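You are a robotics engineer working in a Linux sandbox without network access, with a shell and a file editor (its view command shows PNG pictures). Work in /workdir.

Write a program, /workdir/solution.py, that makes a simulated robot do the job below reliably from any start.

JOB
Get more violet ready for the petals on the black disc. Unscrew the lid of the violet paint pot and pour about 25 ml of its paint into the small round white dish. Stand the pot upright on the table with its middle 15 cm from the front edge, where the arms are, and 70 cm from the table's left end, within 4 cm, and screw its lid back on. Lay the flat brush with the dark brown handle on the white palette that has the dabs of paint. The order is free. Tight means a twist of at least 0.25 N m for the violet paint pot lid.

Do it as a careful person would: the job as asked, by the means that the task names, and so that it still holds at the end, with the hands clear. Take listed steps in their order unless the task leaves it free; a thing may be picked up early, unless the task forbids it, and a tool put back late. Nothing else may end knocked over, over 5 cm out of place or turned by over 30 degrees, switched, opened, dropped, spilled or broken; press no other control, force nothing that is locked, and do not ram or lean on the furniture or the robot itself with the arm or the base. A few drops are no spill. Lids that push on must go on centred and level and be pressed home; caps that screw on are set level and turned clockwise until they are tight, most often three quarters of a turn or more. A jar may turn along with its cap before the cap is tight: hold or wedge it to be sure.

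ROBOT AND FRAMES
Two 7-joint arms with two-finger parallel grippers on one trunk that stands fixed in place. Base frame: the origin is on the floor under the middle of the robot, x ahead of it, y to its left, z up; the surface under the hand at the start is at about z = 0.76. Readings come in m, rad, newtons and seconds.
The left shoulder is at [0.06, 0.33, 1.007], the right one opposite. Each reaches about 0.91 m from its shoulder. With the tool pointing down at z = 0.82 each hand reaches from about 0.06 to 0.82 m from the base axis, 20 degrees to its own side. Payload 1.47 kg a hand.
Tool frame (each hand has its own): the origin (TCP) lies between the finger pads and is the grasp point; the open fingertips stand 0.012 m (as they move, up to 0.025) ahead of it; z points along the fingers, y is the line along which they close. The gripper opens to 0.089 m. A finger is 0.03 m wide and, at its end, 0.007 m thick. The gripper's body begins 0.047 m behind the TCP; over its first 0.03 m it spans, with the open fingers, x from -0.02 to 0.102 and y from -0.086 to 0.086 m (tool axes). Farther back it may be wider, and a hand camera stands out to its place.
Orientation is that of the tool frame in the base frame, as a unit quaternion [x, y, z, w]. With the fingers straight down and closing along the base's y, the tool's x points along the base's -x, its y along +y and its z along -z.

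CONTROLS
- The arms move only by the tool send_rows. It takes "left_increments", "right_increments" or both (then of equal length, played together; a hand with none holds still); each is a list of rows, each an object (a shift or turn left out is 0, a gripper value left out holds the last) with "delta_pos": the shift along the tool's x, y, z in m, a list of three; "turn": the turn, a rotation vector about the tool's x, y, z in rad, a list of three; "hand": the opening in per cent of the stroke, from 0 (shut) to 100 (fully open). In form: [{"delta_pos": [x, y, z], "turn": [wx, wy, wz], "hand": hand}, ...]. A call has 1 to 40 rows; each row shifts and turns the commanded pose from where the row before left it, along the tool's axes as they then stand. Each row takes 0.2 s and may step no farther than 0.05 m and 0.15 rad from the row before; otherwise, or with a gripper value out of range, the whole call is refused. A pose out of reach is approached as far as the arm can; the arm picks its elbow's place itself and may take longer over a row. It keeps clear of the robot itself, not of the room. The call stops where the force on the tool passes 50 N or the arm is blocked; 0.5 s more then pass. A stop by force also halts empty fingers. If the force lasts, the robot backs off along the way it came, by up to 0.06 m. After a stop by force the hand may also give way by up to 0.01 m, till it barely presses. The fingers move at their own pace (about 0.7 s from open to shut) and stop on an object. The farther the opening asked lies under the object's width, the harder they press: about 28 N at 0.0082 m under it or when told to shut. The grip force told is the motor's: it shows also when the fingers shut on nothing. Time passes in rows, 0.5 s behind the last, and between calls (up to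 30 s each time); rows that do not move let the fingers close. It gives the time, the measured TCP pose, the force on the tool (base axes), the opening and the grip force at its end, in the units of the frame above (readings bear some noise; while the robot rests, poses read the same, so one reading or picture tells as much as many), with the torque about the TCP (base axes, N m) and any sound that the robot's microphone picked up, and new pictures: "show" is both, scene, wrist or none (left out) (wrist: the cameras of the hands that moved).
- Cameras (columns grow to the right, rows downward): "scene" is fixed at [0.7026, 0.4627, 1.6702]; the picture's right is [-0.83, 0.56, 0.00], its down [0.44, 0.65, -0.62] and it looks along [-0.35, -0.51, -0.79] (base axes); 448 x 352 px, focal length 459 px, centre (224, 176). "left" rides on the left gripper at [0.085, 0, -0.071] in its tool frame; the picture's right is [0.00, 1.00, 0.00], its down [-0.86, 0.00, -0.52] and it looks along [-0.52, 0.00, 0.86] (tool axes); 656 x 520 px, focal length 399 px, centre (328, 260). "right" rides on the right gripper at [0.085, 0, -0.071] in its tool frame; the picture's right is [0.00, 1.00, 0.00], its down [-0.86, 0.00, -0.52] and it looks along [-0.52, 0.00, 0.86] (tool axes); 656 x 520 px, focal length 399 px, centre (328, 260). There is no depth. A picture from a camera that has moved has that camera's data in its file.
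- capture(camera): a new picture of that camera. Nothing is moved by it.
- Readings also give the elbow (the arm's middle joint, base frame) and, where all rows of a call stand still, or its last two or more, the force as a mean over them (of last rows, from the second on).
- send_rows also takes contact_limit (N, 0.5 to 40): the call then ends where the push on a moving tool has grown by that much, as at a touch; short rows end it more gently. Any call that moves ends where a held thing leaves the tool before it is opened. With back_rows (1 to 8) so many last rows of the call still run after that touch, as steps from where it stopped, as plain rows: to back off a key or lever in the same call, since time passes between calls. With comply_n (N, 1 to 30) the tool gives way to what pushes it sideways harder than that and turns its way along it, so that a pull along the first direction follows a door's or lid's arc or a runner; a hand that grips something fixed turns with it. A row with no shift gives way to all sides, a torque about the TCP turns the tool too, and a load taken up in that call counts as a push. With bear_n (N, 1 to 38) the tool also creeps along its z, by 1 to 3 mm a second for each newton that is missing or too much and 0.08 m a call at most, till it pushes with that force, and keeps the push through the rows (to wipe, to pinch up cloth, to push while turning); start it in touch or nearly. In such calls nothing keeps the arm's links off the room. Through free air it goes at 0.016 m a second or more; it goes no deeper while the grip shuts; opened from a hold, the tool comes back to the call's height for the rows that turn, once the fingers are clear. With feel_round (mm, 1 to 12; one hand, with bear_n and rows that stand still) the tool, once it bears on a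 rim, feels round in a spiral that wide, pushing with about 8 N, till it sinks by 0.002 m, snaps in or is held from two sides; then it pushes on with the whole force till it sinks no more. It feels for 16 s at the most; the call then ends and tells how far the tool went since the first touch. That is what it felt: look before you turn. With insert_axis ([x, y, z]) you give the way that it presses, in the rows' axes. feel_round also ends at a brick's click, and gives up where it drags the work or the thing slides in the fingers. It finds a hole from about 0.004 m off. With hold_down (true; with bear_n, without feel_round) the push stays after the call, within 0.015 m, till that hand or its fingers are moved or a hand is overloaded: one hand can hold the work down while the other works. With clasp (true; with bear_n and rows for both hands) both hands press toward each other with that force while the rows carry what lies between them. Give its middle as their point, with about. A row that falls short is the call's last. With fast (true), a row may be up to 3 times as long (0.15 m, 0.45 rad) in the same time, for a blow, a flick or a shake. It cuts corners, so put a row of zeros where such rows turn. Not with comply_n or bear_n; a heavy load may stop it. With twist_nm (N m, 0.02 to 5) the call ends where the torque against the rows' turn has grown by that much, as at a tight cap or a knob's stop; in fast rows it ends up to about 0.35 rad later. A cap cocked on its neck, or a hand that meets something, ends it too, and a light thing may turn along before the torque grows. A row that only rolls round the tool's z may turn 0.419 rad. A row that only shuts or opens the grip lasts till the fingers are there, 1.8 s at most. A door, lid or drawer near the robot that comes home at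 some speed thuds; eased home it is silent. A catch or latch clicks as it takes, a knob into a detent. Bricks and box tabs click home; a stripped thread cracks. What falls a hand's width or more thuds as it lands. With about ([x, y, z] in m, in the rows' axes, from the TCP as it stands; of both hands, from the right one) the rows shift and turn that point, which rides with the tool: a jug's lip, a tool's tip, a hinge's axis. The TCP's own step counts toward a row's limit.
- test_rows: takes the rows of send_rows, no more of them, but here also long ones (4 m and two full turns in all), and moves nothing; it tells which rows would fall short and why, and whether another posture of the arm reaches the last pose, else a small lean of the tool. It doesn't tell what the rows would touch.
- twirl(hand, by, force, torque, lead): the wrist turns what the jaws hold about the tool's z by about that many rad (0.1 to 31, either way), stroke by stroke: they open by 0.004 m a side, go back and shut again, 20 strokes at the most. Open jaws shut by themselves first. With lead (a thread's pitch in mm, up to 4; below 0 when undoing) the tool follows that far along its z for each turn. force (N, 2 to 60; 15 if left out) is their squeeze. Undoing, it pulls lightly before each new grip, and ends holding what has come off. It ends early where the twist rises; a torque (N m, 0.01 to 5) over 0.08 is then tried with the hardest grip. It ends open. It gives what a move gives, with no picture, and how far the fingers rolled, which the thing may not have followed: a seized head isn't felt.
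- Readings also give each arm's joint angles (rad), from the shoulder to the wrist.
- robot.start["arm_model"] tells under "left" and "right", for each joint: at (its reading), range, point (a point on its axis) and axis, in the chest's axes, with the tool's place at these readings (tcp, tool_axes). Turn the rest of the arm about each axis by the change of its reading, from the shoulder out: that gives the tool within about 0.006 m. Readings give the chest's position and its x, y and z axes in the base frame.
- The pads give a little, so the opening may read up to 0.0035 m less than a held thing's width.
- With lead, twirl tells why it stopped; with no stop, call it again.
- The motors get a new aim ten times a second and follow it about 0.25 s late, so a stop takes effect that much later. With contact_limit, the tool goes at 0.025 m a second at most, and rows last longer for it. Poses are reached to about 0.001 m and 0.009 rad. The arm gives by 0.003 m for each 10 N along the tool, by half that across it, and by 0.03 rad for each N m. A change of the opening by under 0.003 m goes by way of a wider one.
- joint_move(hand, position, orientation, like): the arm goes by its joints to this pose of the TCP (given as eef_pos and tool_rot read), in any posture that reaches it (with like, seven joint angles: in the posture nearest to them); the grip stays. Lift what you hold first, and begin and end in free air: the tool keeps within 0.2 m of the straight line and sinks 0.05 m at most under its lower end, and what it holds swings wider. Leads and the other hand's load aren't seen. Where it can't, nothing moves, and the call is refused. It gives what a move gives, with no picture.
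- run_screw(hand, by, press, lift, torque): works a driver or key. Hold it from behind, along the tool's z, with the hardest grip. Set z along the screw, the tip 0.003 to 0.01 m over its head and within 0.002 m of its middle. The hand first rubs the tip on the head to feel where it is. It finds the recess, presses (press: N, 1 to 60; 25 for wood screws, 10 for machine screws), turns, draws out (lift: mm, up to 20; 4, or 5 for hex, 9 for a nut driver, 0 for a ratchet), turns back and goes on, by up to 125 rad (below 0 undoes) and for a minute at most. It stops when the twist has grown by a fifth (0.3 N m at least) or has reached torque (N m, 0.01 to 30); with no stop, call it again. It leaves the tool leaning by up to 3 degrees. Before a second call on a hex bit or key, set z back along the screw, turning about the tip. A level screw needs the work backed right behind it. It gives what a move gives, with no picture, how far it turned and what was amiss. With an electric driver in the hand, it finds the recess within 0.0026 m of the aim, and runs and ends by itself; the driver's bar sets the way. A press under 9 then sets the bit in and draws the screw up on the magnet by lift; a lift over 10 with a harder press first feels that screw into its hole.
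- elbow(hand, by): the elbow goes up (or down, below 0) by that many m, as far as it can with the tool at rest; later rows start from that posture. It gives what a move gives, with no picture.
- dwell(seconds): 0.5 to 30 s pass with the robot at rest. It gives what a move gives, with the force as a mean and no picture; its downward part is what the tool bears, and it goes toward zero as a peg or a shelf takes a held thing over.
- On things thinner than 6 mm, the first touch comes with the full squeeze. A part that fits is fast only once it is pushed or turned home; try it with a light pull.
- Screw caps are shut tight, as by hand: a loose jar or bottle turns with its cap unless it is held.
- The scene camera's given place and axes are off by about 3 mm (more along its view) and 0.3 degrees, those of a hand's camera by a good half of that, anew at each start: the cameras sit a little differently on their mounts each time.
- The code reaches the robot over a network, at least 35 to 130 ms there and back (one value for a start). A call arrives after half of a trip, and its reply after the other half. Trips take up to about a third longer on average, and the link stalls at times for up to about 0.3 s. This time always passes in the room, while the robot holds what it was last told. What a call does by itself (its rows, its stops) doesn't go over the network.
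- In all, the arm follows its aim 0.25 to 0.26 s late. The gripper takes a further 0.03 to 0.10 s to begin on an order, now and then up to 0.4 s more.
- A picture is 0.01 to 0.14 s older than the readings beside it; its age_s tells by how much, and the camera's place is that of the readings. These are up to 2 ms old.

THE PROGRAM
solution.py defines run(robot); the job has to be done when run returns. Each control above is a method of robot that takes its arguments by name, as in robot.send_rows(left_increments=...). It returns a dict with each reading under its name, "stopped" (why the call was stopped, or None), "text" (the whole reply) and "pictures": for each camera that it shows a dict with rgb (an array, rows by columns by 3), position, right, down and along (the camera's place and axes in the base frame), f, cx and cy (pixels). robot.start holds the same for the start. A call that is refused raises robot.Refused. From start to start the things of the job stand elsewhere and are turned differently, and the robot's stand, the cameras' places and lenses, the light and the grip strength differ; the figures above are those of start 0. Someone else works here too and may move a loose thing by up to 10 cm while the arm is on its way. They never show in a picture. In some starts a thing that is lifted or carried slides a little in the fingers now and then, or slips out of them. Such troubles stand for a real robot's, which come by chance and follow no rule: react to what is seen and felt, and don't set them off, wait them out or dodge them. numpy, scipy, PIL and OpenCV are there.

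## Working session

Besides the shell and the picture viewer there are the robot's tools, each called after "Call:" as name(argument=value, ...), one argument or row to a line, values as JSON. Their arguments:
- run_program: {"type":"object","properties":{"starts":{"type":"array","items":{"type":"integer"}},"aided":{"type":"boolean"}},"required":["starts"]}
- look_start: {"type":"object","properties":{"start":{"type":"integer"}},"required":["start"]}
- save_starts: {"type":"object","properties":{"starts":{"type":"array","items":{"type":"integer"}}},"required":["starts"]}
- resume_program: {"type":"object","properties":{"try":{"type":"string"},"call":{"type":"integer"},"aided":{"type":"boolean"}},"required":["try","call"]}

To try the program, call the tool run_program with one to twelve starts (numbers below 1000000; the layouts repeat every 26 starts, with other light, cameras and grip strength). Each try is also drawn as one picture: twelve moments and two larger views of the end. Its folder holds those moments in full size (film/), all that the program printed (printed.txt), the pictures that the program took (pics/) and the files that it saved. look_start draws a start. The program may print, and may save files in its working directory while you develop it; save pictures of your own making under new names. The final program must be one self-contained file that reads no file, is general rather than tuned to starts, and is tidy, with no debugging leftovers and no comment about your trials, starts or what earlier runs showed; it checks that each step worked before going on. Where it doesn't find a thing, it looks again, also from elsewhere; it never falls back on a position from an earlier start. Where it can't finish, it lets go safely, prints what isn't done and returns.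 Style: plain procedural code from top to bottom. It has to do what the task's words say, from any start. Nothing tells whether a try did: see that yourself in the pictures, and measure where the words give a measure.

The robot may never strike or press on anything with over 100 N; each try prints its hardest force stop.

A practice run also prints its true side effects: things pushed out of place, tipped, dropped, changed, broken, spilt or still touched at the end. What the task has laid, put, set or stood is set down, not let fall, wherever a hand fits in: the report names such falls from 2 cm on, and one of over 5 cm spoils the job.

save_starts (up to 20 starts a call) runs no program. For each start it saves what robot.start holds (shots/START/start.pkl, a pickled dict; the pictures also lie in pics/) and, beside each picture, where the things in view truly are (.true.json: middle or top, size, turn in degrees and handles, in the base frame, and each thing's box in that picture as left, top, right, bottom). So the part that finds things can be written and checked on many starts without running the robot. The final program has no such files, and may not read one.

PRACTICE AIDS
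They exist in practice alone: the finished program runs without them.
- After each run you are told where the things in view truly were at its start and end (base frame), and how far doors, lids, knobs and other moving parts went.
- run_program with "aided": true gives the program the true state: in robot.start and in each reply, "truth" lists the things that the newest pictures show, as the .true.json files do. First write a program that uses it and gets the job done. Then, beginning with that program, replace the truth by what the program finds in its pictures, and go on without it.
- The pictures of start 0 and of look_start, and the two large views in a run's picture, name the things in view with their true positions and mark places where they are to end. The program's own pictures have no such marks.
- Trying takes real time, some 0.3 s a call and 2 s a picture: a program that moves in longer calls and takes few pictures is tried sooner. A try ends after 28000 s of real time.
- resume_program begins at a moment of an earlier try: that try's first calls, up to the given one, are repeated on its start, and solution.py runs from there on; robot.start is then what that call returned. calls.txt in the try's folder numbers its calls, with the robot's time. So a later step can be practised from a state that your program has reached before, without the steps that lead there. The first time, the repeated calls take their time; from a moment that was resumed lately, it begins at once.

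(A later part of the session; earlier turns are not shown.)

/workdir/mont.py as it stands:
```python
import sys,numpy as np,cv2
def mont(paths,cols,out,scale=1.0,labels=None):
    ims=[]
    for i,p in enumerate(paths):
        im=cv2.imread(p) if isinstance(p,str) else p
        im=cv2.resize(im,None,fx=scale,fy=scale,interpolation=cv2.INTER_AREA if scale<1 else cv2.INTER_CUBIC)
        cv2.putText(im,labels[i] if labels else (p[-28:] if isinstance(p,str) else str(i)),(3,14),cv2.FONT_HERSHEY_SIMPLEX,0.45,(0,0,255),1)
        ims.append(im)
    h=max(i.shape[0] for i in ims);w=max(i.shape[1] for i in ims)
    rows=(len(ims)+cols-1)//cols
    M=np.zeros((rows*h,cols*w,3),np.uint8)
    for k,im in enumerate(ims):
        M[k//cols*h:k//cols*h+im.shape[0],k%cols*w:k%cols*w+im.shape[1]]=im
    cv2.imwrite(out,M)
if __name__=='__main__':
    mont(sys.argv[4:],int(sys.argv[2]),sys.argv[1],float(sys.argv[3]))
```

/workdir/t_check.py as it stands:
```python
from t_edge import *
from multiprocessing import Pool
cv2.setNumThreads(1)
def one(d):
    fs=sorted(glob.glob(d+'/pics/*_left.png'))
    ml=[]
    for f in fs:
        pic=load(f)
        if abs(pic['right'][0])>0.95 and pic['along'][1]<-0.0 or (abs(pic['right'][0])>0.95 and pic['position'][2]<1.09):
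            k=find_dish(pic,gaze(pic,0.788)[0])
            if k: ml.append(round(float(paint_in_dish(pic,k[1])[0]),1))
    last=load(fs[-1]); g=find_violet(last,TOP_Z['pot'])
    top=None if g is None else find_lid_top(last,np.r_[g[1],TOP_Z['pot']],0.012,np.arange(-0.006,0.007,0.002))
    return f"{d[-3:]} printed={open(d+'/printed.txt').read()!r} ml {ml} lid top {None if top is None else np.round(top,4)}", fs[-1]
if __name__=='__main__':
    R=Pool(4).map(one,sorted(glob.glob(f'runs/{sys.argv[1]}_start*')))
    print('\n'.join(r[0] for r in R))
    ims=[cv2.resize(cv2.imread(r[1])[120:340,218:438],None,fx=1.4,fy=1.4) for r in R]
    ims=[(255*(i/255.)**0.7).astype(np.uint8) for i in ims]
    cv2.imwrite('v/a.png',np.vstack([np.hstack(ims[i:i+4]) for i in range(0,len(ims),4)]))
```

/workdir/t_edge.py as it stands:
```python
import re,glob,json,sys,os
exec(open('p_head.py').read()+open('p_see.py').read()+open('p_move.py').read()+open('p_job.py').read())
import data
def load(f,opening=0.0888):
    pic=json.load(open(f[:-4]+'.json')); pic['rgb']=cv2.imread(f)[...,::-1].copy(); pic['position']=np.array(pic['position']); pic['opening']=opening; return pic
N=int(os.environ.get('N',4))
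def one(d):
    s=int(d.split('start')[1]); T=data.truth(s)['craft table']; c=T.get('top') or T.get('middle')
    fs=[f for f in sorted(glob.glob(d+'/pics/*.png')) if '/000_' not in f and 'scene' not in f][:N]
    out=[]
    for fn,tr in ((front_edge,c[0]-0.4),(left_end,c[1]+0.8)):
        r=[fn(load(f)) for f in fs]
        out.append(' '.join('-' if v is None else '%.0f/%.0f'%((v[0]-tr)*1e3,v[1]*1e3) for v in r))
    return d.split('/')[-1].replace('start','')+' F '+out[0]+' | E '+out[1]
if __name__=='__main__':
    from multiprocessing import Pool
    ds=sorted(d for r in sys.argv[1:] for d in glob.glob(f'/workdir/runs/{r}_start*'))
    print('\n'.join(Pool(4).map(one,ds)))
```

View /workdir/v/a.png

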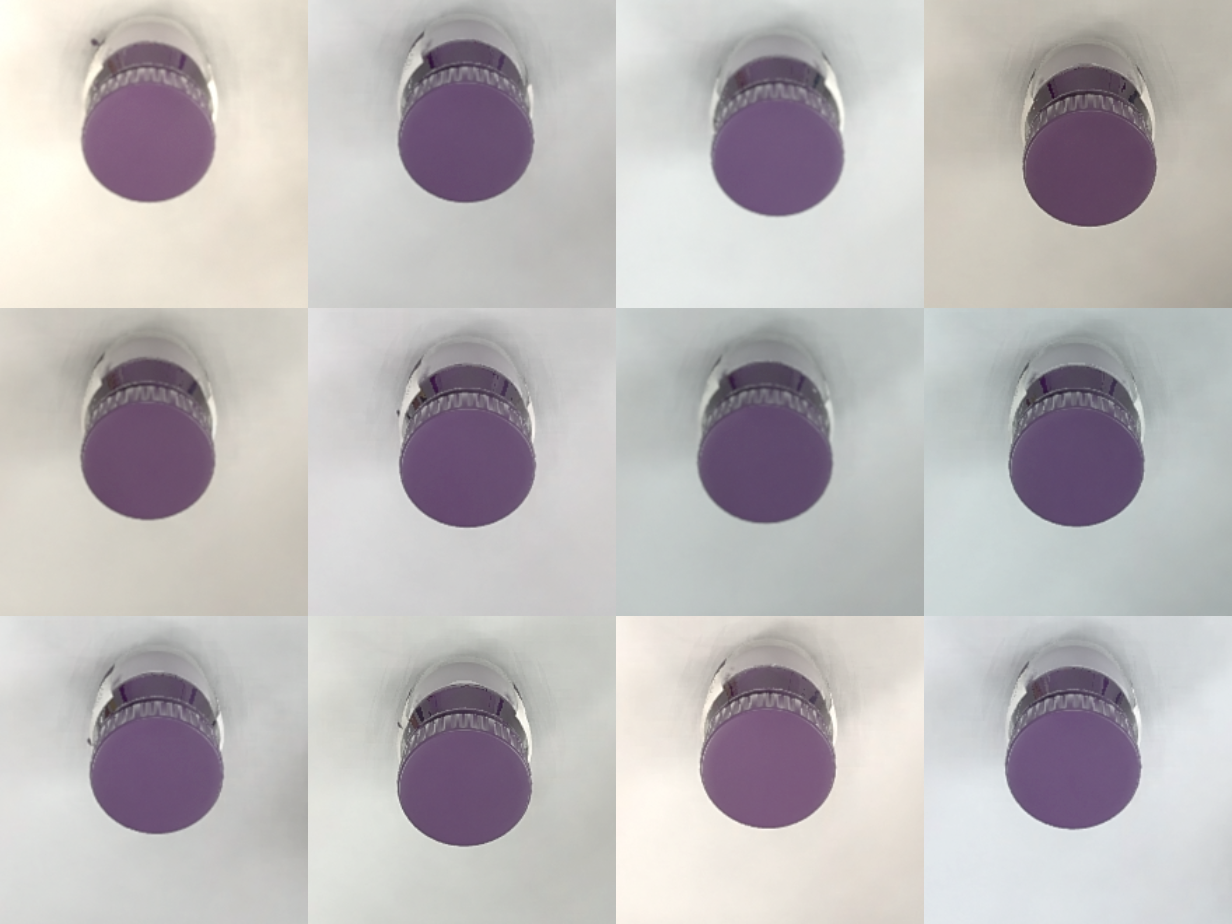

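Call:
run_program(
  starts=[175,176,177,178,179,180,181,182,183,184,185,186],
)

```text
start 175: the program ran to its end; ended at 360 s after 120 calls; force stops 0; side effects: none; picture: runs/046_start175/film.png
truly, at the start (base frame, m): violet paint pot middle [0.42, 0.15, 0.795], turned -90.0 degrees; mixing dish middle [0.334, -0.218, 0.774], turned -169.0 degrees; craft table top [0.588, -0.05, 0.76], turned -90.0 degrees; brown flat brush middle [0.69, -0.092, 0.765], turned 121.0 degrees; paint palette middle [0.594, -0.247, 0.765], turned -89.0 degrees; violet paint pot lid middle [0.42, 0.15, 0.827], turned -90.0 degrees; half-painted disc middle [0.646, -0.069, 0.761], turned 12.0 degrees; paint rag middle [0.537, -0.466, 0.761], its own corners [[0.456, -0.399, 0.761], [0.475, -0.546, 0.763], [0.617, -0.532, 0.767], [0.604, -0.386, 0.762]], 100% lying open; turntable plate middle [0.6, 0.28, 0.801], turned to -0.0 degrees (shut 0.0, open 360.0); brown flat brush bristles middle [0.645, -0.018, 0.766], turned to 0.2 degrees (shut 0.0, open 65.0); rinse jar middle [0.67, -0.415, 0.805], turned -90.0 degrees; painting turntable middle [0.6, 0.28, 0.776], turned -90.0 degrees; bouquet disc middle [0.69, 0.085, 0.761], turned -90.0 degrees
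truly, at the end (base frame, m): violet paint pot middle [0.34, 0.053, 0.795], turned -100.0 degrees; mixing dish middle [0.334, -0.218, 0.774], turned -169.0 degrees; craft table top [0.588, -0.05, 0.76], turned -90.0 degrees; brown flat brush middle [0.594, -0.263, 0.766], turned 2.0 degrees; paint palette middle [0.594, -0.247, 0.765], turned -89.0 degrees; rinse jar middle [0.67, -0.415, 0.805], turned -90.0 degrees; brown flat brush bristles middle [0.68, -0.259, 0.767], turned to 0.2 degrees (shut 0.0, open 65.0); paint rag middle [0.537, -0.466, 0.761], its own corners [[0.456, -0.399, 0.761], [0.475, -0.546, 0.763], [0.617, -0.532, 0.767], [0.604, -0.386, 0.762]], 100% lying open; half-painted disc middle [0.648, -0.068, 0.761], turned 12.0 degrees; yellow wide brush middle [0.56, 0.409, 0.765], turned 3.0 degrees; old silver disc middle [0.54, 0.53, 0.761], turned -78.0 degrees; turntable plate middle [0.6, 0.28, 0.801], turned to -0.0 degrees (shut 0.0, open 360.0); blue round brush middle [0.805, -0.169, 0.764], turned -87.0 degrees; blue paint pot lid middle [0.891, -0.19, 0.827], turned -100.0 degrees; brush pot middle [0.83, -0.47, 0.807], turned -90.0 degrees; painting turntable middle [0.6, 0.28, 0.776], turned -90.0 degrees
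truly, parts that move: turntable plate turns from 0 (shut) to 360 (open) degrees: -0 at the start, -0 to -0 on the way, -0 at the end; brown flat brush bristles turns from 0 (shut) to 65 (open) degrees: 0.2 at the start, 0.2 to 0.2 on the way, 0.2 at the end; lamp head turns from -20 (shut) to 50 (open) degrees: 14 at the start, 14 to 14 on the way, 14 at the end; blue round brush bristles turns from 0 (shut) to 65 (open) degrees: 0.3 at the start, 0.3 to 0.3 on the way, 0.3 at the end; yellow wide brush bristles turns from 0 (shut) to 65 (open) degrees: 0.3 at the start, 0.3 to 0.3 on the way, 0.3 at the end

start 176: the program ran to its end; ended at 323 s after 115 calls; force stops 0; side effects: none; picture: runs/046_start176/film.png
truly, at the start (base frame, m): violet paint pot middle [0.42, 0.2, 0.795], turned -90.0 degrees; mixing dish middle [0.236, 0.079, 0.774], turned -25.0 degrees; craft table top [0.588, 0.0, 0.76], turned -90.0 degrees; brown flat brush middle [0.69, -0.042, 0.765], turned 121.0 degrees; paint palette middle [0.594, -0.197, 0.765], turned -89.0 degrees; violet paint pot lid middle [0.42, 0.2, 0.827], turned -90.0 degrees; turntable plate middle [0.6, 0.33, 0.801], turned to -0.0 degrees (shut 0.0, open 360.0); painting turntable middle [0.6, 0.33, 0.776], turned -90.0 degrees; yellow wide brush middle [0.56, 0.459, 0.765], turned 3.0 degrees; yellow wide brush bristles middle [0.653, 0.464, 0.766], turned to 0.3 degrees (shut 0.0, open 65.0); old silver disc middle [0.54, 0.58, 0.761], turned -78.0 degrees; bouquet disc middle [0.69, 0.135, 0.761], turned -90.0 degrees
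truly, at the end (base frame, m): violet paint pot middle [0.34, 0.099, 0.795], turned -98.0 degrees; mixing dish middle [0.236, 0.079, 0.774], turned -25.0 degrees; craft table top [0.588, 0.0, 0.76], turned -90.0 degrees; brown flat brush middle [0.591, -0.214, 0.766], turned 2.0 degrees; paint palette middle [0.595, -0.197, 0.765], turned -89.0 degrees; rinse jar middle [0.67, -0.365, 0.805], turned -90.0 degrees; brown flat brush bristles middle [0.677, -0.21, 0.767], turned to 0.2 degrees (shut 0.0, open 65.0); paint rag middle [0.537, -0.416, 0.761], its own corners [[0.456, -0.349, 0.761], [0.475, -0.496, 0.763], [0.617, -0.482, 0.767], [0.604, -0.336, 0.762]], 100% lying open; yellow wide brush middle [0.56, 0.459, 0.765], turned 3.0 degrees; turntable plate middle [0.6, 0.33, 0.801], turned to -0.0 degrees (shut 0.0, open 360.0); half-painted disc middle [0.648, -0.018, 0.761], turned 12.0 degrees; violet paint pot lid middle [0.34, 0.099, 0.827], turned 1.0 degrees; old silver disc middle [0.54, 0.58, 0.761], turned -78.0 degrees; blue round brush middle [0.805, -0.119, 0.764], turned -87.0 degrees; painting turntable middle [0.6, 0.33, 0.776], turned -90.0 degrees; blue paint pot lid middle [0.891, -0.14, 0.827], turned -100.0 degrees
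truly, parts that move: turntable plate turns from 0 (shut) to 360 (open) degrees: -0 at the start, -0 to -0 on the way, -0 at the end; yellow wide brush bristles turns from 0 (shut) to 65 (open) degrees: 0.3 at the start, 0.3 to 0.3 on the way, 0.3 at the end; brown flat brush bristles turns from 0 (shut) to 65 (open) degrees: 0.2 at the start, 0.2 to 0.2 on the way, 0.2 at the end; blue round brush bristles turns from 0 (shut) to 65 (open) degrees: 0.3 at the start, 0.3 to 0.3 on the way, 0.3 at the end

start 177: the program ran to its end; ended at 365 s after 120 calls; force stops 0; side effects: none; picture: runs/046_start177/film.png
truly, at the start (base frame, m): violet paint pot middle [0.42, 0.2, 0.795], turned -90.0 degrees; mixing dish middle [0.464, 0.098, 0.774], turned -105.0 degrees; craft table top [0.588, 0.0, 0.76], turned -90.0 degrees; brown flat brush middle [0.69, -0.042, 0.765], turned 121.0 degrees; paint palette middle [0.594, -0.197, 0.765], turned -89.0 degrees; violet paint pot lid middle [0.42, 0.2, 0.827], turned -90.0 degrees; turntable plate middle [0.6, 0.33, 0.801], turned to -0.0 degrees (shut 0.0, open 360.0); painting turntable middle [0.6, 0.33, 0.776], turned -90.0 degrees; yellow wide brush middle [0.56, 0.459, 0.765], turned 3.0 degrees; half-painted disc middle [0.646, -0.019, 0.761], turned 12.0 degrees; bouquet disc middle [0.69, 0.135, 0.761], turned -90.0 degrees; brown flat brush bristles middle [0.645, 0.032, 0.766], turned to 0.2 degrees (shut 0.0, open 65.0)
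truly, at the end (base frame, m): violet paint pot middle [0.339, 0.099, 0.795], turned -97.0 degrees; mixing dish middle [0.464, 0.098, 0.774], turned -105.0 degrees; craft table top [0.588, 0.0, 0.76], turned -90.0 degrees; brown flat brush middle [0.593, -0.211, 0.766], turned 2.0 degrees; paint palette middle [0.594, -0.198, 0.765], turned -89.0 degrees; rinse jar middle [0.67, -0.365, 0.805], turned -90.0 degrees; brown flat brush bristles middle [0.679, -0.208, 0.767], turned to 0.2 degrees (shut 0.0, open 65.0); paint rag middle [0.537, -0.416, 0.761], its own corners [[0.456, -0.349, 0.761], [0.475, -0.496, 0.763], [0.617, -0.482, 0.767], [0.604, -0.336, 0.762]], 100% lying open; half-painted disc middle [0.649, -0.018, 0.761], turned 12.0 degrees; yellow wide brush middle [0.56, 0.459, 0.765], turned 3.0 degrees; turntable plate middle [0.6, 0.33, 0.801], turned to -0.0 degrees (shut 0.0, open 360.0); violet paint pot lid middle [0.339, 0.099, 0.827], turned -47.0 degrees; old silver disc middle [0.54, 0.58, 0.761], turned -78.0 degrees; blue round brush middle [0.805, -0.119, 0.764], turned -87.0 degrees; painting turntable middle [0.6, 0.33, 0.776], turned -90.0 degrees; blue paint pot lid middle [0.891, -0.14, 0.827], turned -100.0 degrees
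truly, parts that move: turntable plate turns from 0 (shut) to 360 (open) degrees: -0 at the start, -0 to -0 on the way, -0 at the end; brown flat brush bristles turns from 0 (shut) to 65 (open) degrees: 0.2 at the start, 0.2 to 0.2 on the way, 0.2 at the end; lamp head turns from -20 (shut) to 50 (open) degrees: 14 at the start, 14 to 14 on the way, 14 at the end; blue round brush bristles turns from 0 (shut) to 65 (open) degrees: 0.3 at the start, 0.3 to 0.3 on the way, 0.3 at the end

start 178: the program ran to its end; ended at 395 s after 148 calls; force stops 0; side effects: none; picture: runs/046_start178/film.png
truly, at the start (base frame, m): violet paint pot middle [0.42, 0.15, 0.795], turned -90.0 degrees; mixing dish middle [0.349, -0.076, 0.774], turned 31.0 degrees; craft table top [0.588, -0.05, 0.76], turned -90.0 degrees; brown flat brush middle [0.69, -0.092, 0.765], turned 121.0 degrees; paint palette middle [0.594, -0.247, 0.765], turned -89.0 degrees; violet paint pot lid middle [0.42, 0.15, 0.827], turned -90.0 degrees; turntable plate middle [0.6, 0.28, 0.801], turned to -0.0 degrees (shut 0.0, open 360.0); painting turntable middle [0.6, 0.28, 0.776], turned -90.0 degrees; half-painted disc middle [0.646, -0.069, 0.761], turned 12.0 degrees; brown flat brush bristles middle [0.645, -0.018, 0.766], turned to 0.2 degrees (shut 0.0, open 65.0); yellow wide brush middle [0.56, 0.409, 0.765], turned 3.0 degrees; bouquet disc middle [0.69, 0.085, 0.761], turned -90.0 degrees; paint rag middle [0.537, -0.466, 0.761], its own corners [[0.456, -0.399, 0.761], [0.475, -0.546, 0.763], [0.617, -0.532, 0.767], [0.604, -0.386, 0.762]], 100% lying open; rinse jar middle [0.67, -0.415, 0.805], turned -90.0 degrees; yellow wide brush bristles middle [0.653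, 0.414, 0.766], turned to 0.3 degrees (shut 0.0, open 65.0)
truly, at the end (base frame, m): violet paint pot middle [0.338, 0.049, 0.795], turned -105.0 degrees; mixing dish middle [0.349, -0.076, 0.774], turned 31.0 degrees; craft table top [0.588, -0.05, 0.76], turned -90.0 degrees; brown flat brush middle [0.584, -0.26, 0.766], turned 0.0 degrees; paint palette middle [0.594, -0.247, 0.765], turned -89.0 degrees; brown flat brush bristles middle [0.67, -0.26, 0.767], turned to 0.2 degrees (shut 0.0, open 65.0); rinse jar middle [0.67, -0.415, 0.805], turned -90.0 degrees; paint rag middle [0.537, -0.466, 0.761], its own corners [[0.456, -0.399, 0.761], [0.475, -0.546, 0.763], [0.617, -0.532, 0.767], [0.604, -0.386, 0.762]], 100% lying open; half-painted disc middle [0.648, -0.068, 0.761], turned 12.0 degrees; yellow wide brush middle [0.56, 0.409, 0.765], turned 3.0 degrees; old silver disc middle [0.54, 0.53, 0.761], turned -78.0 degrees; turntable plate middle [0.6, 0.28, 0.801], turned to -0.0 degrees (shut 0.0, open 360.0); blue round brush middle [0.805, -0.169, 0.764], turned -87.0 degrees; blue paint pot lid middle [0.891, -0.19, 0.827], turned -100.0 degrees; painting turntable middle [0.6, 0.28, 0.776], turned -90.0 degrees; black paint pot lid middle [0.915, -0.265, 0.827], turned -93.0 degrees
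truly, parts that move: turntable plate turns from 0 (shut) to 360 (open) degrees: -0 at the start, -0 to -0 on the way, -0 at the end; brown flat brush bristles turns from 0 (shut) to 65 (open) degrees: 0.2 at the start, 0.2 to 0.2 on the way, 0.2 at the end; yellow wide brush bristles turns from 0 (shut) to 65 (open) degrees: 0.3 at the start, 0.3 to 0.3 on the way, 0.3 at the end; blue round brush bristles turns from 0 (shut) to 65 (open) degrees: 0.3 at the start, 0.3 to 0.3 on the way, 0.3 at the end

start 179: the program ran to its end; ended at 311 s after 114 calls; force stops 0; side effects: none; picture: runs/046_start179/film.png
truly, at the start (base frame, m): violet paint pot middle [0.47, 0.15, 0.795], turned -90.0 degrees; mixing dish middle [0.394, -0.226, 0.774], turned -139.0 degrees; craft table top [0.638, -0.05, 0.76], turned -90.0 degrees; brown flat brush middle [0.74, -0.092, 0.765], turned 121.0 degrees; paint palette middle [0.644, -0.247, 0.765], turned -89.0 degrees; violet paint pot lid middle [0.47, 0.15, 0.827], turned -90.0 degrees; half-painted disc middle [0.696, -0.069, 0.761], turned 12.0 degrees; brown flat brush bristles middle [0.695, -0.018, 0.766], turned to 0.2 degrees (shut 0.0, open 65.0); paint rag middle [0.587, -0.466, 0.761], its own corners [[0.506, -0.399, 0.761], [0.525, -0.546, 0.763], [0.667, -0.532, 0.767], [0.654, -0.386, 0.762]], 100% lying open; turntable plate middle [0.65, 0.28, 0.801], turned to -0.0 degrees (shut 0.0, open 360.0); rinse jar middle [0.72, -0.415, 0.805], turned -90.0 degrees
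truly, at the end (base frame, m): violet paint pot middle [0.387, 0.05, 0.795], turned -99.0 degrees; mixing dish middle [0.394, -0.226, 0.774], turned -139.0 degrees; craft table top [0.638, -0.05, 0.76], turned -90.0 degrees; brown flat brush middle [0.64, -0.26, 0.766], turned 0.0 degrees; paint palette middle [0.644, -0.247, 0.765], turned -89.0 degrees; brown flat brush bristles middle [0.726, -0.26, 0.767], turned to 0.2 degrees (shut 0.0, open 65.0); rinse jar middle [0.72, -0.415, 0.805], turned -90.0 degrees; paint rag middle [0.587, -0.466, 0.761], its own corners [[0.506, -0.399, 0.761], [0.525, -0.546, 0.763], [0.667, -0.532, 0.767], [0.654, -0.386, 0.762]], 100% lying open; half-painted disc middle [0.698, -0.068, 0.761], turned 12.0 degrees; blue round brush middle [0.855, -0.169, 0.764], turned -87.0 degrees; yellow wide brush middle [0.61, 0.409, 0.765], turned 3.0 degrees; old silver disc middle [0.59, 0.53, 0.761], turned -78.0 degrees; blue paint pot lid middle [0.941, -0.19, 0.827], turned -100.0 degrees
truly, parts that move: brown flat brush bristles turns from 0 (shut) to 65 (open) degrees: 0.2 at the start, 0.2 to 0.2 on the way, 0.2 at the end; turntable plate turns from 0 (shut) to 360 (open) degrees: -0 at the start, -0 to -0 on the way, -0 at the end; blue round brush bristles turns from 0 (shut) to 65 (open) degrees: 0.3 at the start, 0.3 to 0.3 on the way, 0.3 at the end; yellow wide brush bristles turns from 0 (shut) to 65 (open) degrees: 0.3 at the start, 0.3 to 0.3 on the way, 0.3 at the end

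start 180: the program ran to its end; ended at 326 s after 114 calls; force stops 0; side effects: none; picture: runs/046_start180/film.png
truly, at the start (base frame, m): violet paint pot middle [0.42, 0.2, 0.795], turned -90.0 degrees; mixing dish middle [0.232, -0.017, 0.774], turned 177.0 degrees; craft table top [0.588, 0.0, 0.76], turned -90.0 degrees; brown flat brush middle [0.69, -0.042, 0.765], turned 121.0 degrees; paint palette middle [0.424, -0.161, 0.765], turned 90.0 degrees; violet paint pot lid middle [0.42, 0.2, 0.827], turned -90.0 degrees; turntable plate middle [0.6, 0.33, 0.801], turned to -0.0 degrees (shut 0.0, open 360.0); half-painted disc middle [0.646, -0.019, 0.761], turned 12.0 degrees; painting turntable middle [0.6, 0.33, 0.776], turned -90.0 degrees; brown flat brush bristles middle [0.645, 0.032, 0.766], turned to 0.2 degrees (shut 0.0, open 65.0); rinse jar middle [0.67, -0.365, 0.805], turned -90.0 degrees; paint rag middle [0.537, -0.416, 0.761], its own corners [[0.456, -0.349, 0.761], [0.475, -0.496, 0.763], [0.617, -0.482, 0.767], [0.604, -0.336, 0.762]], 100% lying open; yellow wide brush middle [0.56, 0.459, 0.765], turned 3.0 degrees; bouquet disc middle [0.69, 0.135, 0.761], turned -90.0 degrees; blue round brush middle [0.805, -0.119, 0.764], turned -87.0 degrees
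truly, at the end (base frame, m): violet paint pot middle [0.339, 0.101, 0.795], turned -87.0 degrees; mixing dish middle [0.232, -0.017, 0.774], turned 177.0 degrees; craft table top [0.588, 0.0, 0.76], turned -90.0 degrees; brown flat brush middle [0.418, -0.148, 0.766], turned 0.0 degrees; paint palette middle [0.424, -0.161, 0.765], turned 90.0 degrees; brown flat brush bristles middle [0.504, -0.148, 0.767], turned to 0.2 degrees (shut 0.0, open 65.0); turntable plate middle [0.6, 0.33, 0.801], turned to -0.0 degrees (shut 0.0, open 360.0); violet paint pot lid middle [0.339, 0.101, 0.827], turned -52.0 degrees; paint rag middle [0.537, -0.416, 0.761], its own corners [[0.456, -0.349, 0.761], [0.475, -0.496, 0.763], [0.617, -0.482, 0.767], [0.604, -0.336, 0.762]], 100% lying open; painting turntable middle [0.6, 0.33, 0.776], turned -90.0 degrees; rinse jar middle [0.67, -0.365, 0.805], turned -90.0 degrees
truly, parts that move: turntable plate turns from 0 (shut) to 360 (open) degrees: -0 at the start, -0 to -0 on the way, -0 at the end; brown flat brush bristles turns from 0 (shut) to 65 (open) degrees: 0.2 at the start, 0.2 to 0.2 on the way, 0.2 at the end; blue round brush bristles turns from 0 (shut) to 65 (open) degrees: 0.3 at the start, 0.3 to 0.3 on the way, 0.3 at the end

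start 181: the program ran to its end; ended at 360 s after 120 calls; force stops 0; side effects: none; picture: runs/046_start181/film.png
truly, at the start (base frame, m): violet paint pot middle [0.42, 0.25, 0.795], turned -90.0 degrees; mixing dish middle [0.56, 0.202, 0.774], turned 4.0 degrees; craft table top [0.588, 0.05, 0.76], turned -90.0 degrees; brown flat brush middle [0.69, 0.008, 0.765], turned 121.0 degrees; paint palette middle [0.594, -0.147, 0.765], turned -89.0 degrees; violet paint pot lid middle [0.42, 0.25, 0.827], turned -90.0 degrees; turntable plate middle [0.6, 0.38, 0.801], turned to -0.0 degrees (shut 0.0, open 360.0); painting turntable middle [0.6, 0.38, 0.776], turned -90.0 degrees; yellow wide brush middle [0.56, 0.509, 0.765], turned 3.0 degrees; brown flat brush bristles middle [0.645, 0.082, 0.766], turned to 0.2 degrees (shut 0.0, open 65.0); bouquet disc middle [0.69, 0.185, 0.761], turned -90.0 degrees
truly, at the end (base frame, m): violet paint pot middle [0.34, 0.151, 0.795], turned -97.0 degrees; mixing dish middle [0.56, 0.202, 0.774], turned 4.0 degrees; craft table top [0.588, 0.05, 0.76], turned -90.0 degrees; brown flat brush middle [0.59, -0.168, 0.766], turned 2.0 degrees; paint palette middle [0.594, -0.147, 0.765], turned -89.0 degrees; rinse jar middle [0.67, -0.315, 0.805], turned -90.0 degrees; brown flat brush bristles middle [0.677, -0.164, 0.767], turned to 0.2 degrees (shut 0.0, open 65.0); paint rag middle [0.537, -0.366, 0.761], its own corners [[0.456, -0.299, 0.761], [0.475, -0.446, 0.763], [0.617, -0.432, 0.767], [0.604, -0.286, 0.762]], 100% lying open; violet paint pot lid middle [0.34, 0.151, 0.827], turned -35.0 degrees; turntable plate middle [0.6, 0.38, 0.801], turned to -0.0 degrees (shut 0.0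, open 360.0); half-painted disc middle [0.648, 0.032, 0.761], turned 12.0 degrees; blue round brush bristles middle [0.809, -0.154, 0.764], turned to 0.3 degrees (shut 0.0, open 65.0); blue round brush middle [0.805, -0.069, 0.764], turned -87.0 degrees; blue paint pot lid middle [0.891, -0.09, 0.827], turned -100.0 degrees; painting turntable middle [0.6, 0.38, 0.776], turned -90.0 degrees; brush pot middle [0.83, -0.37, 0.807], turned -90.0 degrees
truly, parts that move: turntable plate turns from 0 (shut) to 360 (open) degrees: -0 at the start, -0 to -0 on the way, -0 at the end; brown flat brush bristles turns from 0 (shut) to 65 (open) degrees: 0.2 at the start, 0.2 to 0.2 on the way, 0.2 at the end; yellow wide brush bristles turns from 0 (shut) to 65 (open) degrees: 0.3 at the start, 0.3 to 0.3 on the way, 0.3 at the end; blue round brush bristles turns from 0 (shut) to 65 (open) degrees: 0.3 at the start, 0.3 to 0.3 on the way, 0.3 at the end; red liner brush bristles turns from 0 (shut) to 65 (open) degrees: 0.8 at the start, 0.8 to 0.8 on the way, 0.8 at the end

start 182: the program ran to its end; ended at 321 s after 114 calls; force stops 0; side effects: none; picture: runs/046_start182/film.png
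truly, at the start (base frame, m): violet paint pot middle [0.42, 0.25, 0.795], turned -90.0 degrees; mixing dish middle [0.349, -0.11, 0.774], turned 146.0 degrees; craft table top [0.588, 0.05, 0.76], turned -90.0 degrees; brown flat brush middle [0.69, 0.008, 0.765], turned 121.0 degrees; paint palette middle [0.594, -0.147, 0.765], turned -89.0 degrees; violet paint pot lid middle [0.42, 0.25, 0.827], turned -90.0 degrees; turntable plate middle [0.6, 0.38, 0.801], turned to -0.0 degrees (shut 0.0, open 360.0); half-painted disc middle [0.646, 0.031, 0.761], turned 12.0 degrees; brown flat brush bristles middle [0.645, 0.082, 0.766], turned to 0.2 degrees (shut 0.0, open 65.0); painting turntable middle [0.6, 0.38, 0.776], turned -90.0 degrees
truly, at the end (base frame, m): violet paint pot middle [0.335, 0.151, 0.795], turned -104.0 degrees; mixing dish middle [0.349, -0.11, 0.774], turned 146.0 degrees; craft table top [0.588, 0.05, 0.76], turned -90.0 degrees; brown flat brush middle [0.591, -0.159, 0.766], turned 0.0 degrees; paint palette middle [0.594, -0.148, 0.765], turned -89.0 degrees; rinse jar middle [0.67, -0.315, 0.805], turned -90.0 degrees; brown flat brush bristles middle [0.677, -0.159, 0.767], turned to 0.2 degrees (shut 0.0, open 65.0); paint rag middle [0.537, -0.366, 0.761], its own corners [[0.456, -0.299, 0.761], [0.475, -0.446, 0.763], [0.617, -0.432, 0.767], [0.604, -0.286, 0.762]], 100% lying open; violet paint pot lid middle [0.335, 0.151, 0.827], turned -83.0 degrees; half-painted disc middle [0.648, 0.032, 0.761], turned 12.0 degrees; turntable plate middle [0.6, 0.38, 0.801], turned to -0.0 degrees (shut 0.0, open 360.0); blue round brush bristles middle [0.809, -0.154, 0.764], turned to 0.3 degrees (shut 0.0, open 65.0); yellow wide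 brush middle [0.56, 0.509, 0.765], turned 3.0 degrees; blue round brush middle [0.805, -0.069, 0.764], turned -87.0 degrees; blue paint pot lid middle [0.891, -0.09, 0.827], turned -100.0 degrees; painting turntable middle [0.6, 0.38, 0.776], turned -90.0 degrees
truly, parts that move: turntable plate turns from 0 (shut) to 360 (open) degrees: -0 at the start, -0 to -0 on the way, -0 at the end; brown flat brush bristles turns from 0 (shut) to 65 (open) degrees: 0.2 at the start, 0.2 to 0.2 on the way, 0.2 at the end; yellow wide brush bristles turns from 0 (shut) to 65 (open) degrees: 0.3 at the start, 0.3 to 0.3 on the way, 0.3 at the end; blue round brush bristles turns from 0 (shut) to 65 (open) degrees: 0.3 at the start, 0.3 to 0.3 on the way, 0.3 at the end

start 183: the program ran to its end; ended at 318 s after 114 calls; force stops 0; side effects: none; picture: runs/046_start183/film.png
truly, at the start (base frame, m): violet paint pot middle [0.42, 0.2, 0.795], turned -90.0 degrees; mixing dish middle [0.366, -0.1, 0.774], turned -100.0 degrees; craft table top [0.588, 0.0, 0.76], turned -90.0 degrees; brown flat brush middle [0.69, -0.042, 0.765], turned 121.0 degrees; paint palette middle [0.594, -0.197, 0.765], turned -89.0 degrees; violet paint pot lid middle [0.42, 0.2, 0.827], turned -90.0 degrees; turntable plate middle [0.6, 0.33, 0.801], turned to -0.0 degrees (shut 0.0, open 360.0); half-painted disc middle [0.646, -0.019, 0.761], turned 12.0 degrees; painting turntable middle [0.6, 0.33, 0.776], turned -90.0 degrees; paint rag middle [0.537, -0.416, 0.761], its own corners [[0.456, -0.349, 0.761], [0.475, -0.496, 0.763], [0.617, -0.482, 0.767], [0.604, -0.336, 0.762]], 100% lying open; rinse jar middle [0.67, -0.365, 0.805], turned -90.0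 degrees; brown flat brush bristles middle [0.645, 0.032, 0.766], turned to 0.2 degrees (shut 0.0, open 65.0); bouquet disc middle [0.69, 0.135, 0.761], turned -90.0 degrees; yellow wide brush middle [0.56, 0.459, 0.765], turned 3.0 degrees
truly, at the end (base frame, m): violet paint pot middle [0.342, 0.094, 0.795], turned -103.0 degrees; mixing dish middle [0.366, -0.1, 0.774], turned -100.0 degrees; craft table top [0.588, 0.0, 0.76], turned -90.0 degrees; brown flat brush middle [0.592, -0.209, 0.766], turned 0.0 degrees; paint palette middle [0.594, -0.197, 0.765], turned -89.0 degrees; rinse jar middle [0.67, -0.365, 0.805], turned -90.0 degrees; brown flat brush bristles middle [0.678, -0.209, 0.767], turned to 0.2 degrees (shut 0.0, open 65.0); paint rag middle [0.537, -0.416, 0.761], its own corners [[0.456, -0.349, 0.761], [0.475, -0.496, 0.763], [0.617, -0.482, 0.767], [0.604, -0.336, 0.762]], 100% lying open; half-painted disc middle [0.648, -0.019, 0.761], turned 12.0 degrees; yellow wide brush middle [0.56, 0.459, 0.765], turned 3.0 degrees; turntable plate middle [0.6, 0.33, 0.801], turned to -0.0 degrees (shut 0.0, open 360.0); violet paint pot lid middle [0.342, 0.094, 0.827], turned -51.0 degrees; old silver disc middle [0.54, 0.58, 0.761], turned -78.0 degrees; blue round brush middle [0.805, -0.119, 0.764], turned -87.0 degrees; painting turntable middle [0.6, 0.33, 0.776], turned -90.0 degrees; brush pot middle [0.83, -0.42, 0.807], turned -90.0 degrees
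truly, parts that move: turntable plate turns from 0 (shut) to 360 (open) degrees: -0 at the start, -0 to -0 on the way, -0 at the end; brown flat brush bristles turns from 0 (shut) to 65 (open) degrees: 0.2 at the start, 0.2 to 0.2 on the way, 0.2 at the end; lamp head turns from -20 (shut) to 50 (open) degrees: 14 at the start, 14 to 14 on the way, 14 at the end; blue round brush bristles turns from 0 (shut) to 65 (open) degrees: 0.3 at the start, 0.3 to 0.3 on the way, 0.3 at the end; yellow wide brush bristles turns from 0 (shut) to 65 (open) degrees: 0.3 at the start, 0.3 to 0.3 on the way, 0.3 at the end

start 184: the program ran to its end; ended at 320 s after 114 calls; force stops 0; side effects: none; picture: runs/046_start184/film.png
truly, at the start (base frame, m): violet paint pot middle [0.47, 0.15, 0.795], turned -90.0 degrees; mixing dish middle [0.366, -0.247, 0.774], turned 70.0 degrees; craft table top [0.638, -0.05, 0.76], turned -90.0 degrees; brown flat brush middle [0.74, -0.092, 0.765], turned 121.0 degrees; paint palette middle [0.644, -0.247, 0.765], turned -89.0 degrees; violet paint pot lid middle [0.47, 0.15, 0.827], turned -90.0 degrees; turntable plate middle [0.65, 0.28, 0.801], turned to -0.0 degrees (shut 0.0, open 360.0); painting turntable middle [0.65, 0.28, 0.776], turned -90.0 degrees; half-painted disc middle [0.696, -0.069, 0.761], turned 12.0 degrees; yellow wide brush middle [0.61, 0.409, 0.765], turned 3.0 degrees; paint rag middle [0.587, -0.466, 0.761], its own corners [[0.506, -0.399, 0.761], [0.525, -0.546, 0.763], [0.667, -0.532, 0.767], [0.654, -0.386, 0.762]], 100% lying open; brown flat brush bristles middle [0.695, -0.018, 0.766], turned to 0.2 degrees (shut 0.0, open 65.0); bouquet disc middle [0.74, 0.085,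 0.761], turned -90.0 degrees; rinse jar middle [0.72, -0.415, 0.805], turned -90.0 degrees
truly, at the end (base frame, m): violet paint pot middle [0.389, 0.05, 0.795], turned -102.0 degrees; mixing dish middle [0.366, -0.247, 0.774], turned 70.0 degrees; craft table top [0.638, -0.05, 0.76], turned -90.0 degrees; brown flat brush middle [0.657, -0.263, 0.766], turned 0.0 degrees; paint palette middle [0.644, -0.247, 0.765], turned -89.0 degrees; rinse jar middle [0.72, -0.415, 0.805], turned -90.0 degrees; brown flat brush bristles middle [0.743, -0.263, 0.767], turned to 0.2 degrees (shut 0.0, open 65.0); paint rag middle [0.587, -0.466, 0.761], its own corners [[0.506, -0.399, 0.761], [0.525, -0.546, 0.763], [0.667, -0.532, 0.767], [0.654, -0.386, 0.762]], 100% lying open; half-painted disc middle [0.698, -0.068, 0.761], turned 12.0 degrees; blue round brush middle [0.855, -0.169, 0.764], turned -87.0 degrees; yellow wide brush middle [0.61, 0.409, 0.765], turned 3.0 degrees; old silver disc middle [0.59, 0.53, 0.761], turned -78.0 degrees; brush pot middle [0.88, -0.47, 0.807], turned -90.0 degrees
truly, parts that move: turntable plate turns from 0 (shut) to 360 (open) degrees: -0 at the start, -0 to -0 on the way, -0 at the end; brown flat brush bristles turns from 0 (shut) to 65 (open) degrees: 0.2 at the start, 0.2 to 0.2 on the way, 0.2 at the end; lamp head turns from -20 (shut) to 50 (open) degrees: 14 at the start, 14 to 14 on the way, 14 at the end; blue round brush bristles turns from 0 (shut) to 65 (open) degrees: 0.3 at the start, 0.3 to 0.3 on the way, 0.3 at the end; yellow wide brush bristles turns from 0 (shut) to 65 (open) degrees: 0.3 at the start, 0.3 to 0.3 on the way, 0.3 at the end

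start 185: the program ran to its end; ended at 323 s after 114 calls; force stops 0; side effects: none; picture: runs/046_start185/film.png
truly, at the start (base frame, m): violet paint pot middle [0.42, 0.15, 0.795], turned -90.0 degrees; mixing dish middle [0.276, -0.138, 0.774], turned 134.0 degrees; craft table top [0.588, -0.05, 0.76], turned -90.0 degrees; brown flat brush middle [0.69, -0.092, 0.765], turned 121.0 degrees; paint palette middle [0.594, -0.247, 0.765], turned -89.0 degrees; violet paint pot lid middle [0.42, 0.15, 0.827], turned -90.0 degrees; turntable plate middle [0.6, 0.28, 0.801], turned to -0.0 degrees (shut 0.0, open 360.0); painting turntable middle [0.6, 0.28, 0.776], turned -90.0 degrees; yellow wide brush middle [0.56, 0.409, 0.765], turned 3.0 degrees; bouquet disc middle [0.69, 0.085, 0.761], turned -90.0 degrees; half-painted disc middle [0.646, -0.069, 0.761], turned 12.0 degrees; brown flat brush bristles middle [0.645, -0.018, 0.766], turned to 0.2 degrees (shut 0.0, open 65.0); yellow wide brush bristles middle [0.653, 0.414, 0.766], turned to 0.3 degrees (shut 0.0, open 65.0); paint rag middle [0.537, -0.466, 0.761], its own corners [[0.456, -0.399, 0.761], [0.475, -0.546, 0.763], [0.617, -0.532, 0.767], [0.604, -0.386, 0.762]], 100% lying open; rinse jar middle [0.67, -0.415, 0.805], turned -90.0 degrees
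truly, at the end (base frame, m): violet paint pot middle [0.338, 0.047, 0.795], turned -96.0 degrees; mixing dish middle [0.276, -0.138, 0.774], turned 134.0 degrees; craft table top [0.588, -0.05, 0.76], turned -90.0 degrees; brown flat brush middle [0.595, -0.261, 0.766], turned 0.0 degrees; paint palette middle [0.594, -0.247, 0.765], turned -89.0 degrees; rinse jar middle [0.67, -0.415, 0.805], turned -90.0 degrees; brown flat brush bristles middle [0.681, -0.261, 0.767], turned to 0.2 degrees (shut 0.0, open 65.0); paint rag middle [0.537, -0.466, 0.761], its own corners [[0.456, -0.399, 0.761], [0.475, -0.546, 0.763], [0.617, -0.532, 0.767], [0.604, -0.386, 0.762]], 100% lying open; half-painted disc middle [0.646, -0.068, 0.761], turned 12.0 degrees; yellow wide brush middle [0.56, 0.409, 0.765], turned 3.0 degrees; old silver disc middle [0.54, 0.53, 0.761], turned -78.0 degrees; turntable plate middle [0.6, 0.28, 0.801], turned to -0.0 degrees (shut 0.0, open 360.0); blue round brush middle [0.805, -0.169, 0.764], turned -87.0 degrees; blue paint pot lid middle [0.891, -0.19, 0.827], turned -100.0 degrees; black paint pot lid middle [0.915, -0.265, 0.827], turned -93.0 degrees; brush pot middle [0.83, -0.47, 0.807], turned -90.0 degrees
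truly, parts that move: turntable plate turns from 0 (shut) to 360 (open) degrees: -0 at the start, -0 to -0 on the way, -0 at the end; brown flat brush bristles turns from 0 (shut) to 65 (open) degrees: 0.2 at the start, 0.2 to 0.2 on the way, 0.2 at the end; yellow wide brush bristles turns from 0 (shut) to 65 (open) degrees: 0.3 at the start, 0.3 to 0.3 on the way, 0.3 at the end; blue round brush bristles turns from 0 (shut) to 65 (open) degrees: 0.3 at the start, 0.3 to 0.3 on the way, 0.3 at the end

start 186: the program ran to its end; ended at 315 s after 114 calls; force stops 0; side effects: none; picture: runs/046_start186/film.png
truly, at the start (base frame, m): violet paint pot middle [0.42, 0.2, 0.795], turned -90.0 degrees; mixing dish middle [0.545, 0.154, 0.774], turned -24.0 degrees; craft table top [0.588, 0.0, 0.76], turned -90.0 degrees; brown flat brush middle [0.69, -0.042, 0.765], turned 121.0 degrees; paint palette middle [0.404, -0.15, 0.765], turned 132.0 degrees; violet paint pot lid middle [0.42, 0.2, 0.827], turned -90.0 degrees; turntable plate middle [0.6, 0.33, 0.801], turned to -0.0 degrees (shut 0.0, open 360.0); half-painted disc middle [0.646, -0.019, 0.761], turned 12.0 degrees; brown flat brush bristles middle [0.645, 0.032, 0.766], turned to 0.2 degrees (shut 0.0, open 65.0); painting turntable middle [0.6, 0.33, 0.776], turned -90.0 degrees; yellow wide brush middle [0.56, 0.459, 0.765], turned 3.0 degrees
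truly, at the end (base frame, m): violet paint pot middle [0.338, 0.102, 0.795], turned -105.0 degrees; mixing dish middle [0.545, 0.154, 0.774], turned -24.0 degrees; craft table top [0.588, 0.0, 0.76], turned -90.0 degrees; brown flat brush middle [0.39, -0.14, 0.766], turned 42.0 degrees; paint palette middle [0.404, -0.15, 0.765], turned 132.0 degrees; brown flat brush bristles middle [0.454, -0.082, 0.767], turned to 0.2 degrees (shut 0.0, open 65.0); violet paint pot lid middle [0.338, 0.102, 0.827], turned -53.0 degrees; yellow wide brush middle [0.56, 0.459, 0.765], turned 3.0 degrees; turntable plate middle [0.6, 0.33, 0.801], turned to -0.0 degrees (shut 0.0, open 360.0); paint rag middle [0.537, -0.416, 0.761], its own corners [[0.456, -0.349, 0.761], [0.475, -0.496, 0.763], [0.617, -0.482, 0.767], [0.604, -0.336, 0.762]], 100% lying open; old silver disc middle [0.54, 0.58, 0.761], turned -78.0 degrees; painting turntable middle [0.6, 0.33, 0.776], turned -90.0 degrees
truly, parts that move: turntable plate turns from 0 (shut) to 360 (open) degrees: -0 at the start, -0 to -0 on the way, -0 at the end; brown flat brush bristles turns from 0 (shut) to 65 (open) degrees: 0.2 at the start, 0.2 to 0.2 on the way, 0.2 at the end; blue round brush bristles turns from 0 (shut) to 65 (open) degrees: 0.3 at the start, 0.3 to 0.3 on the way, 0.3 at the end
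```

```bash
cd /workdir && md5sum solution.py runs/046_start175/solution.py && python3 t_check.py 046 2>&1 | tail -14; for s in 176 178; do echo $s; sed -n 70,150p runs/046_start$s/calls.txt | awk '{printf "%s:%s:%s ", $1,$2,substr($4,1,4)}'; echo; done; ls runs/046_start178/pics | grep png | tr '\n' ' '
```

```text
631244898a456d15e6bfe91416befd77  solution.py
631244898a456d15e6bfe91416befd77  runs/046_start175/solution.py
175 printed='' ml [0.0, 13.1, 20.2, 26.0] lid top [0.3406 0.0532 0.836 ]
176 printed='' ml [0.0, 12.8, 20.2, 25.2] lid top [0.2968 0.0853 0.8459]
177 printed='' ml [0.0, 13.1, 19.0, 25.1] lid top [0.3395 0.0988 0.8351]
178 printed='' ml [0.0, 12.7, 20.2, 25.0] lid top [ 0.373  -0.0331  0.8498]
179 printed='' ml [0.0, 13.2, 18.9, 24.7] lid top [0.3876 0.0493 0.8334]
180 printed='' ml [0.0, 11.5, 19.5, 25.7] lid top [0.339  0.1012 0.8338]
181 printed='' ml [0.0, 13.0, 19.8, 24.0] lid top [0.34   0.151  0.8349]
182 printed='' ml [0.0, 13.7, 21.4, 24.3] lid top [0.3375 0.1504 0.8349]
183 printed='' ml [0.0, 13.2, 19.5, 24.9] lid top [0.3394 0.0949 0.8284]
184 printed='' ml [0.0, 12.7, 20.8, 24.6] lid top [0.3882 0.0503 0.834 ]
185 printed='' ml [0.0, 12.5, 20.9, 24.5] lid top [ 0.3167 -0.0842  0.8388]
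186 printed='' ml [0.0, 12.7, 20.4, 24.3] lid top [0.3397 0.1015 0.8381]
176
70:195.9:dwel 71:197.7:send 72:197.7:capt 73:200.0:send 74:202.2:send 75:208.2:dwel 76:209.6:send 77:211.6:dwel 78:213.6:send 79:213.6:capt 80:218.9:send 81:221.5:send 82:222.4:send 83:225.6:send 84:228.7:send 85:228.8:capt 86:230.6:send 87:230.7:capt 88:233.6:send 89:234.5:send 90:236.0:send 91:239.5:send 92:244.3:send 93:244.3:capt 94:254.4:send 95:258.2:send 96:260.5:send 97:287.1:twir 98:288.5:send 99:289.5:send 100:292.2:send 101:292.3:capt 102:294.3:send 103:296.0:send 104:297.1:send 105:300.7:send 106:303.6:send 107:306.0:send 108:306.9:send 109:308.5:send 110:309.6:send 111:309.7:capt 112:312.9:send 113:316.9:send 114:322.6:send 115:322.7:capt 
178
70:198.7:send 71:198.8:capt 72:201.2:send 73:203.4:send 74:209.6:dwel 75:211.0:send 76:213.1:dwel 77:215.1:send 78:215.3:capt 79:220.6:send 80:223.3:send 81:224.3:send 82:226.3:send 83:229.8:send 84:229.9:capt 85:231.8:send 86:232.0:capt 87:234.8:send 88:235.8:send 89:237.6:send 90:241.6:send 91:244.4:send 92:245.3:send 93:248.7:send 94:248.8:capt 95:250.1:send 96:250.3:capt 97:255.0:send 98:257.7:send 99:258.7:send 100:260.3:send 101:261.5:send 102:262.6:send 103:264.0:send 104:269.0:send 105:271.3:send 106:272.3:send 107:273.4:send 108:278.8:send 109:280.3:send 110:281.6:send 111:282.4:send 112:287.5:send 113:289.8:send 114:290.8:send 115:292.0:send 116:295.9:send 117:300.3:send 118:300.4:capt 119:302.4:send 120:302.5:capt 121:305.6:send 122:306.6:send 123:308.3:send 124:312.0:send 125:316.2:send 126:316.4:capt 127:325.1:send 128:328.9:send 129:331.2:send 130:358.2:twir 131:360.0:send 132:361.0:send 133:363.8:send 134:364.0:capt 135:366.0:send 136:367.8:send 137:369.0:send 138:372.3:send 139:375.3:send 140:377.6:send 141:378.7:send 142:380.4:send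 143:381.6:send 144:381.7:capt 145:385.2:send 146:389.3:send 147:394.9:send 148:395.1:capt 
000_left.png 000_right.png 000_scene.png 002_left.png 003_right.png 006_left.png 008_left.png 009_right.png 012_right.png 024_right.png 035_right.png 041_left.png 043_left.png 047_left.png 050_left.png 057_left.png 073_left.png 081_left.png 090_left.png 098_left.png 105_left.png 107_left.png 117_left.png 119_left.png 144_left.png 146_left.png 153_left.png 163_left.png 174_left.png 178_right.png 
```

View /workdir/v/a.png

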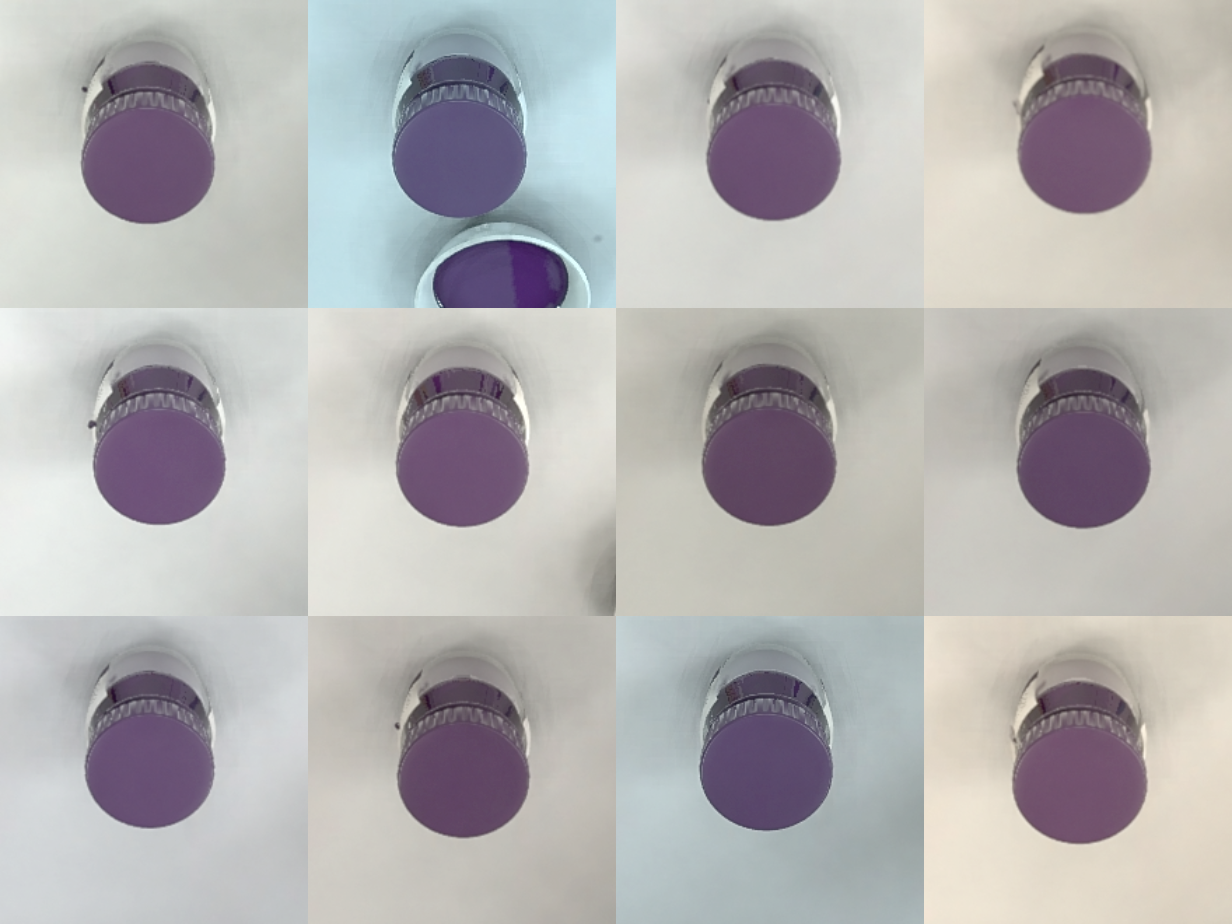

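```bash
cd /workdir && P=runs/046_start178/pics; python3 mont.py v/b.png 3 0.6 $P/107_left.png $P/117_left.png $P/119_left.png $P/144_left.png $P/146_left.png $P/153_left.png; grep -n -i -E "start [0-9]|trial|earlier run|debug|open\(|import (os|sys|pickle|json)" solution.py; python3 -m pyflakes solution.py; wc -l solution.py; for d in runs/045_start* runs/046_start*; do echo -n "${d##*start}:$(wc -l < $d/calls.txt) "; done
```

```text
1372 solution.py
152:114 164:114 165:114 166:114 167:114 168:114 169:120 170:114 171:114 172:120 173:114 174:114 175:120 176:115 177:120 178:148 179:114 180:114 181:120 182:114 183:114 184:114 185:114 186:114 
python3.13: No module named pyflakes
```

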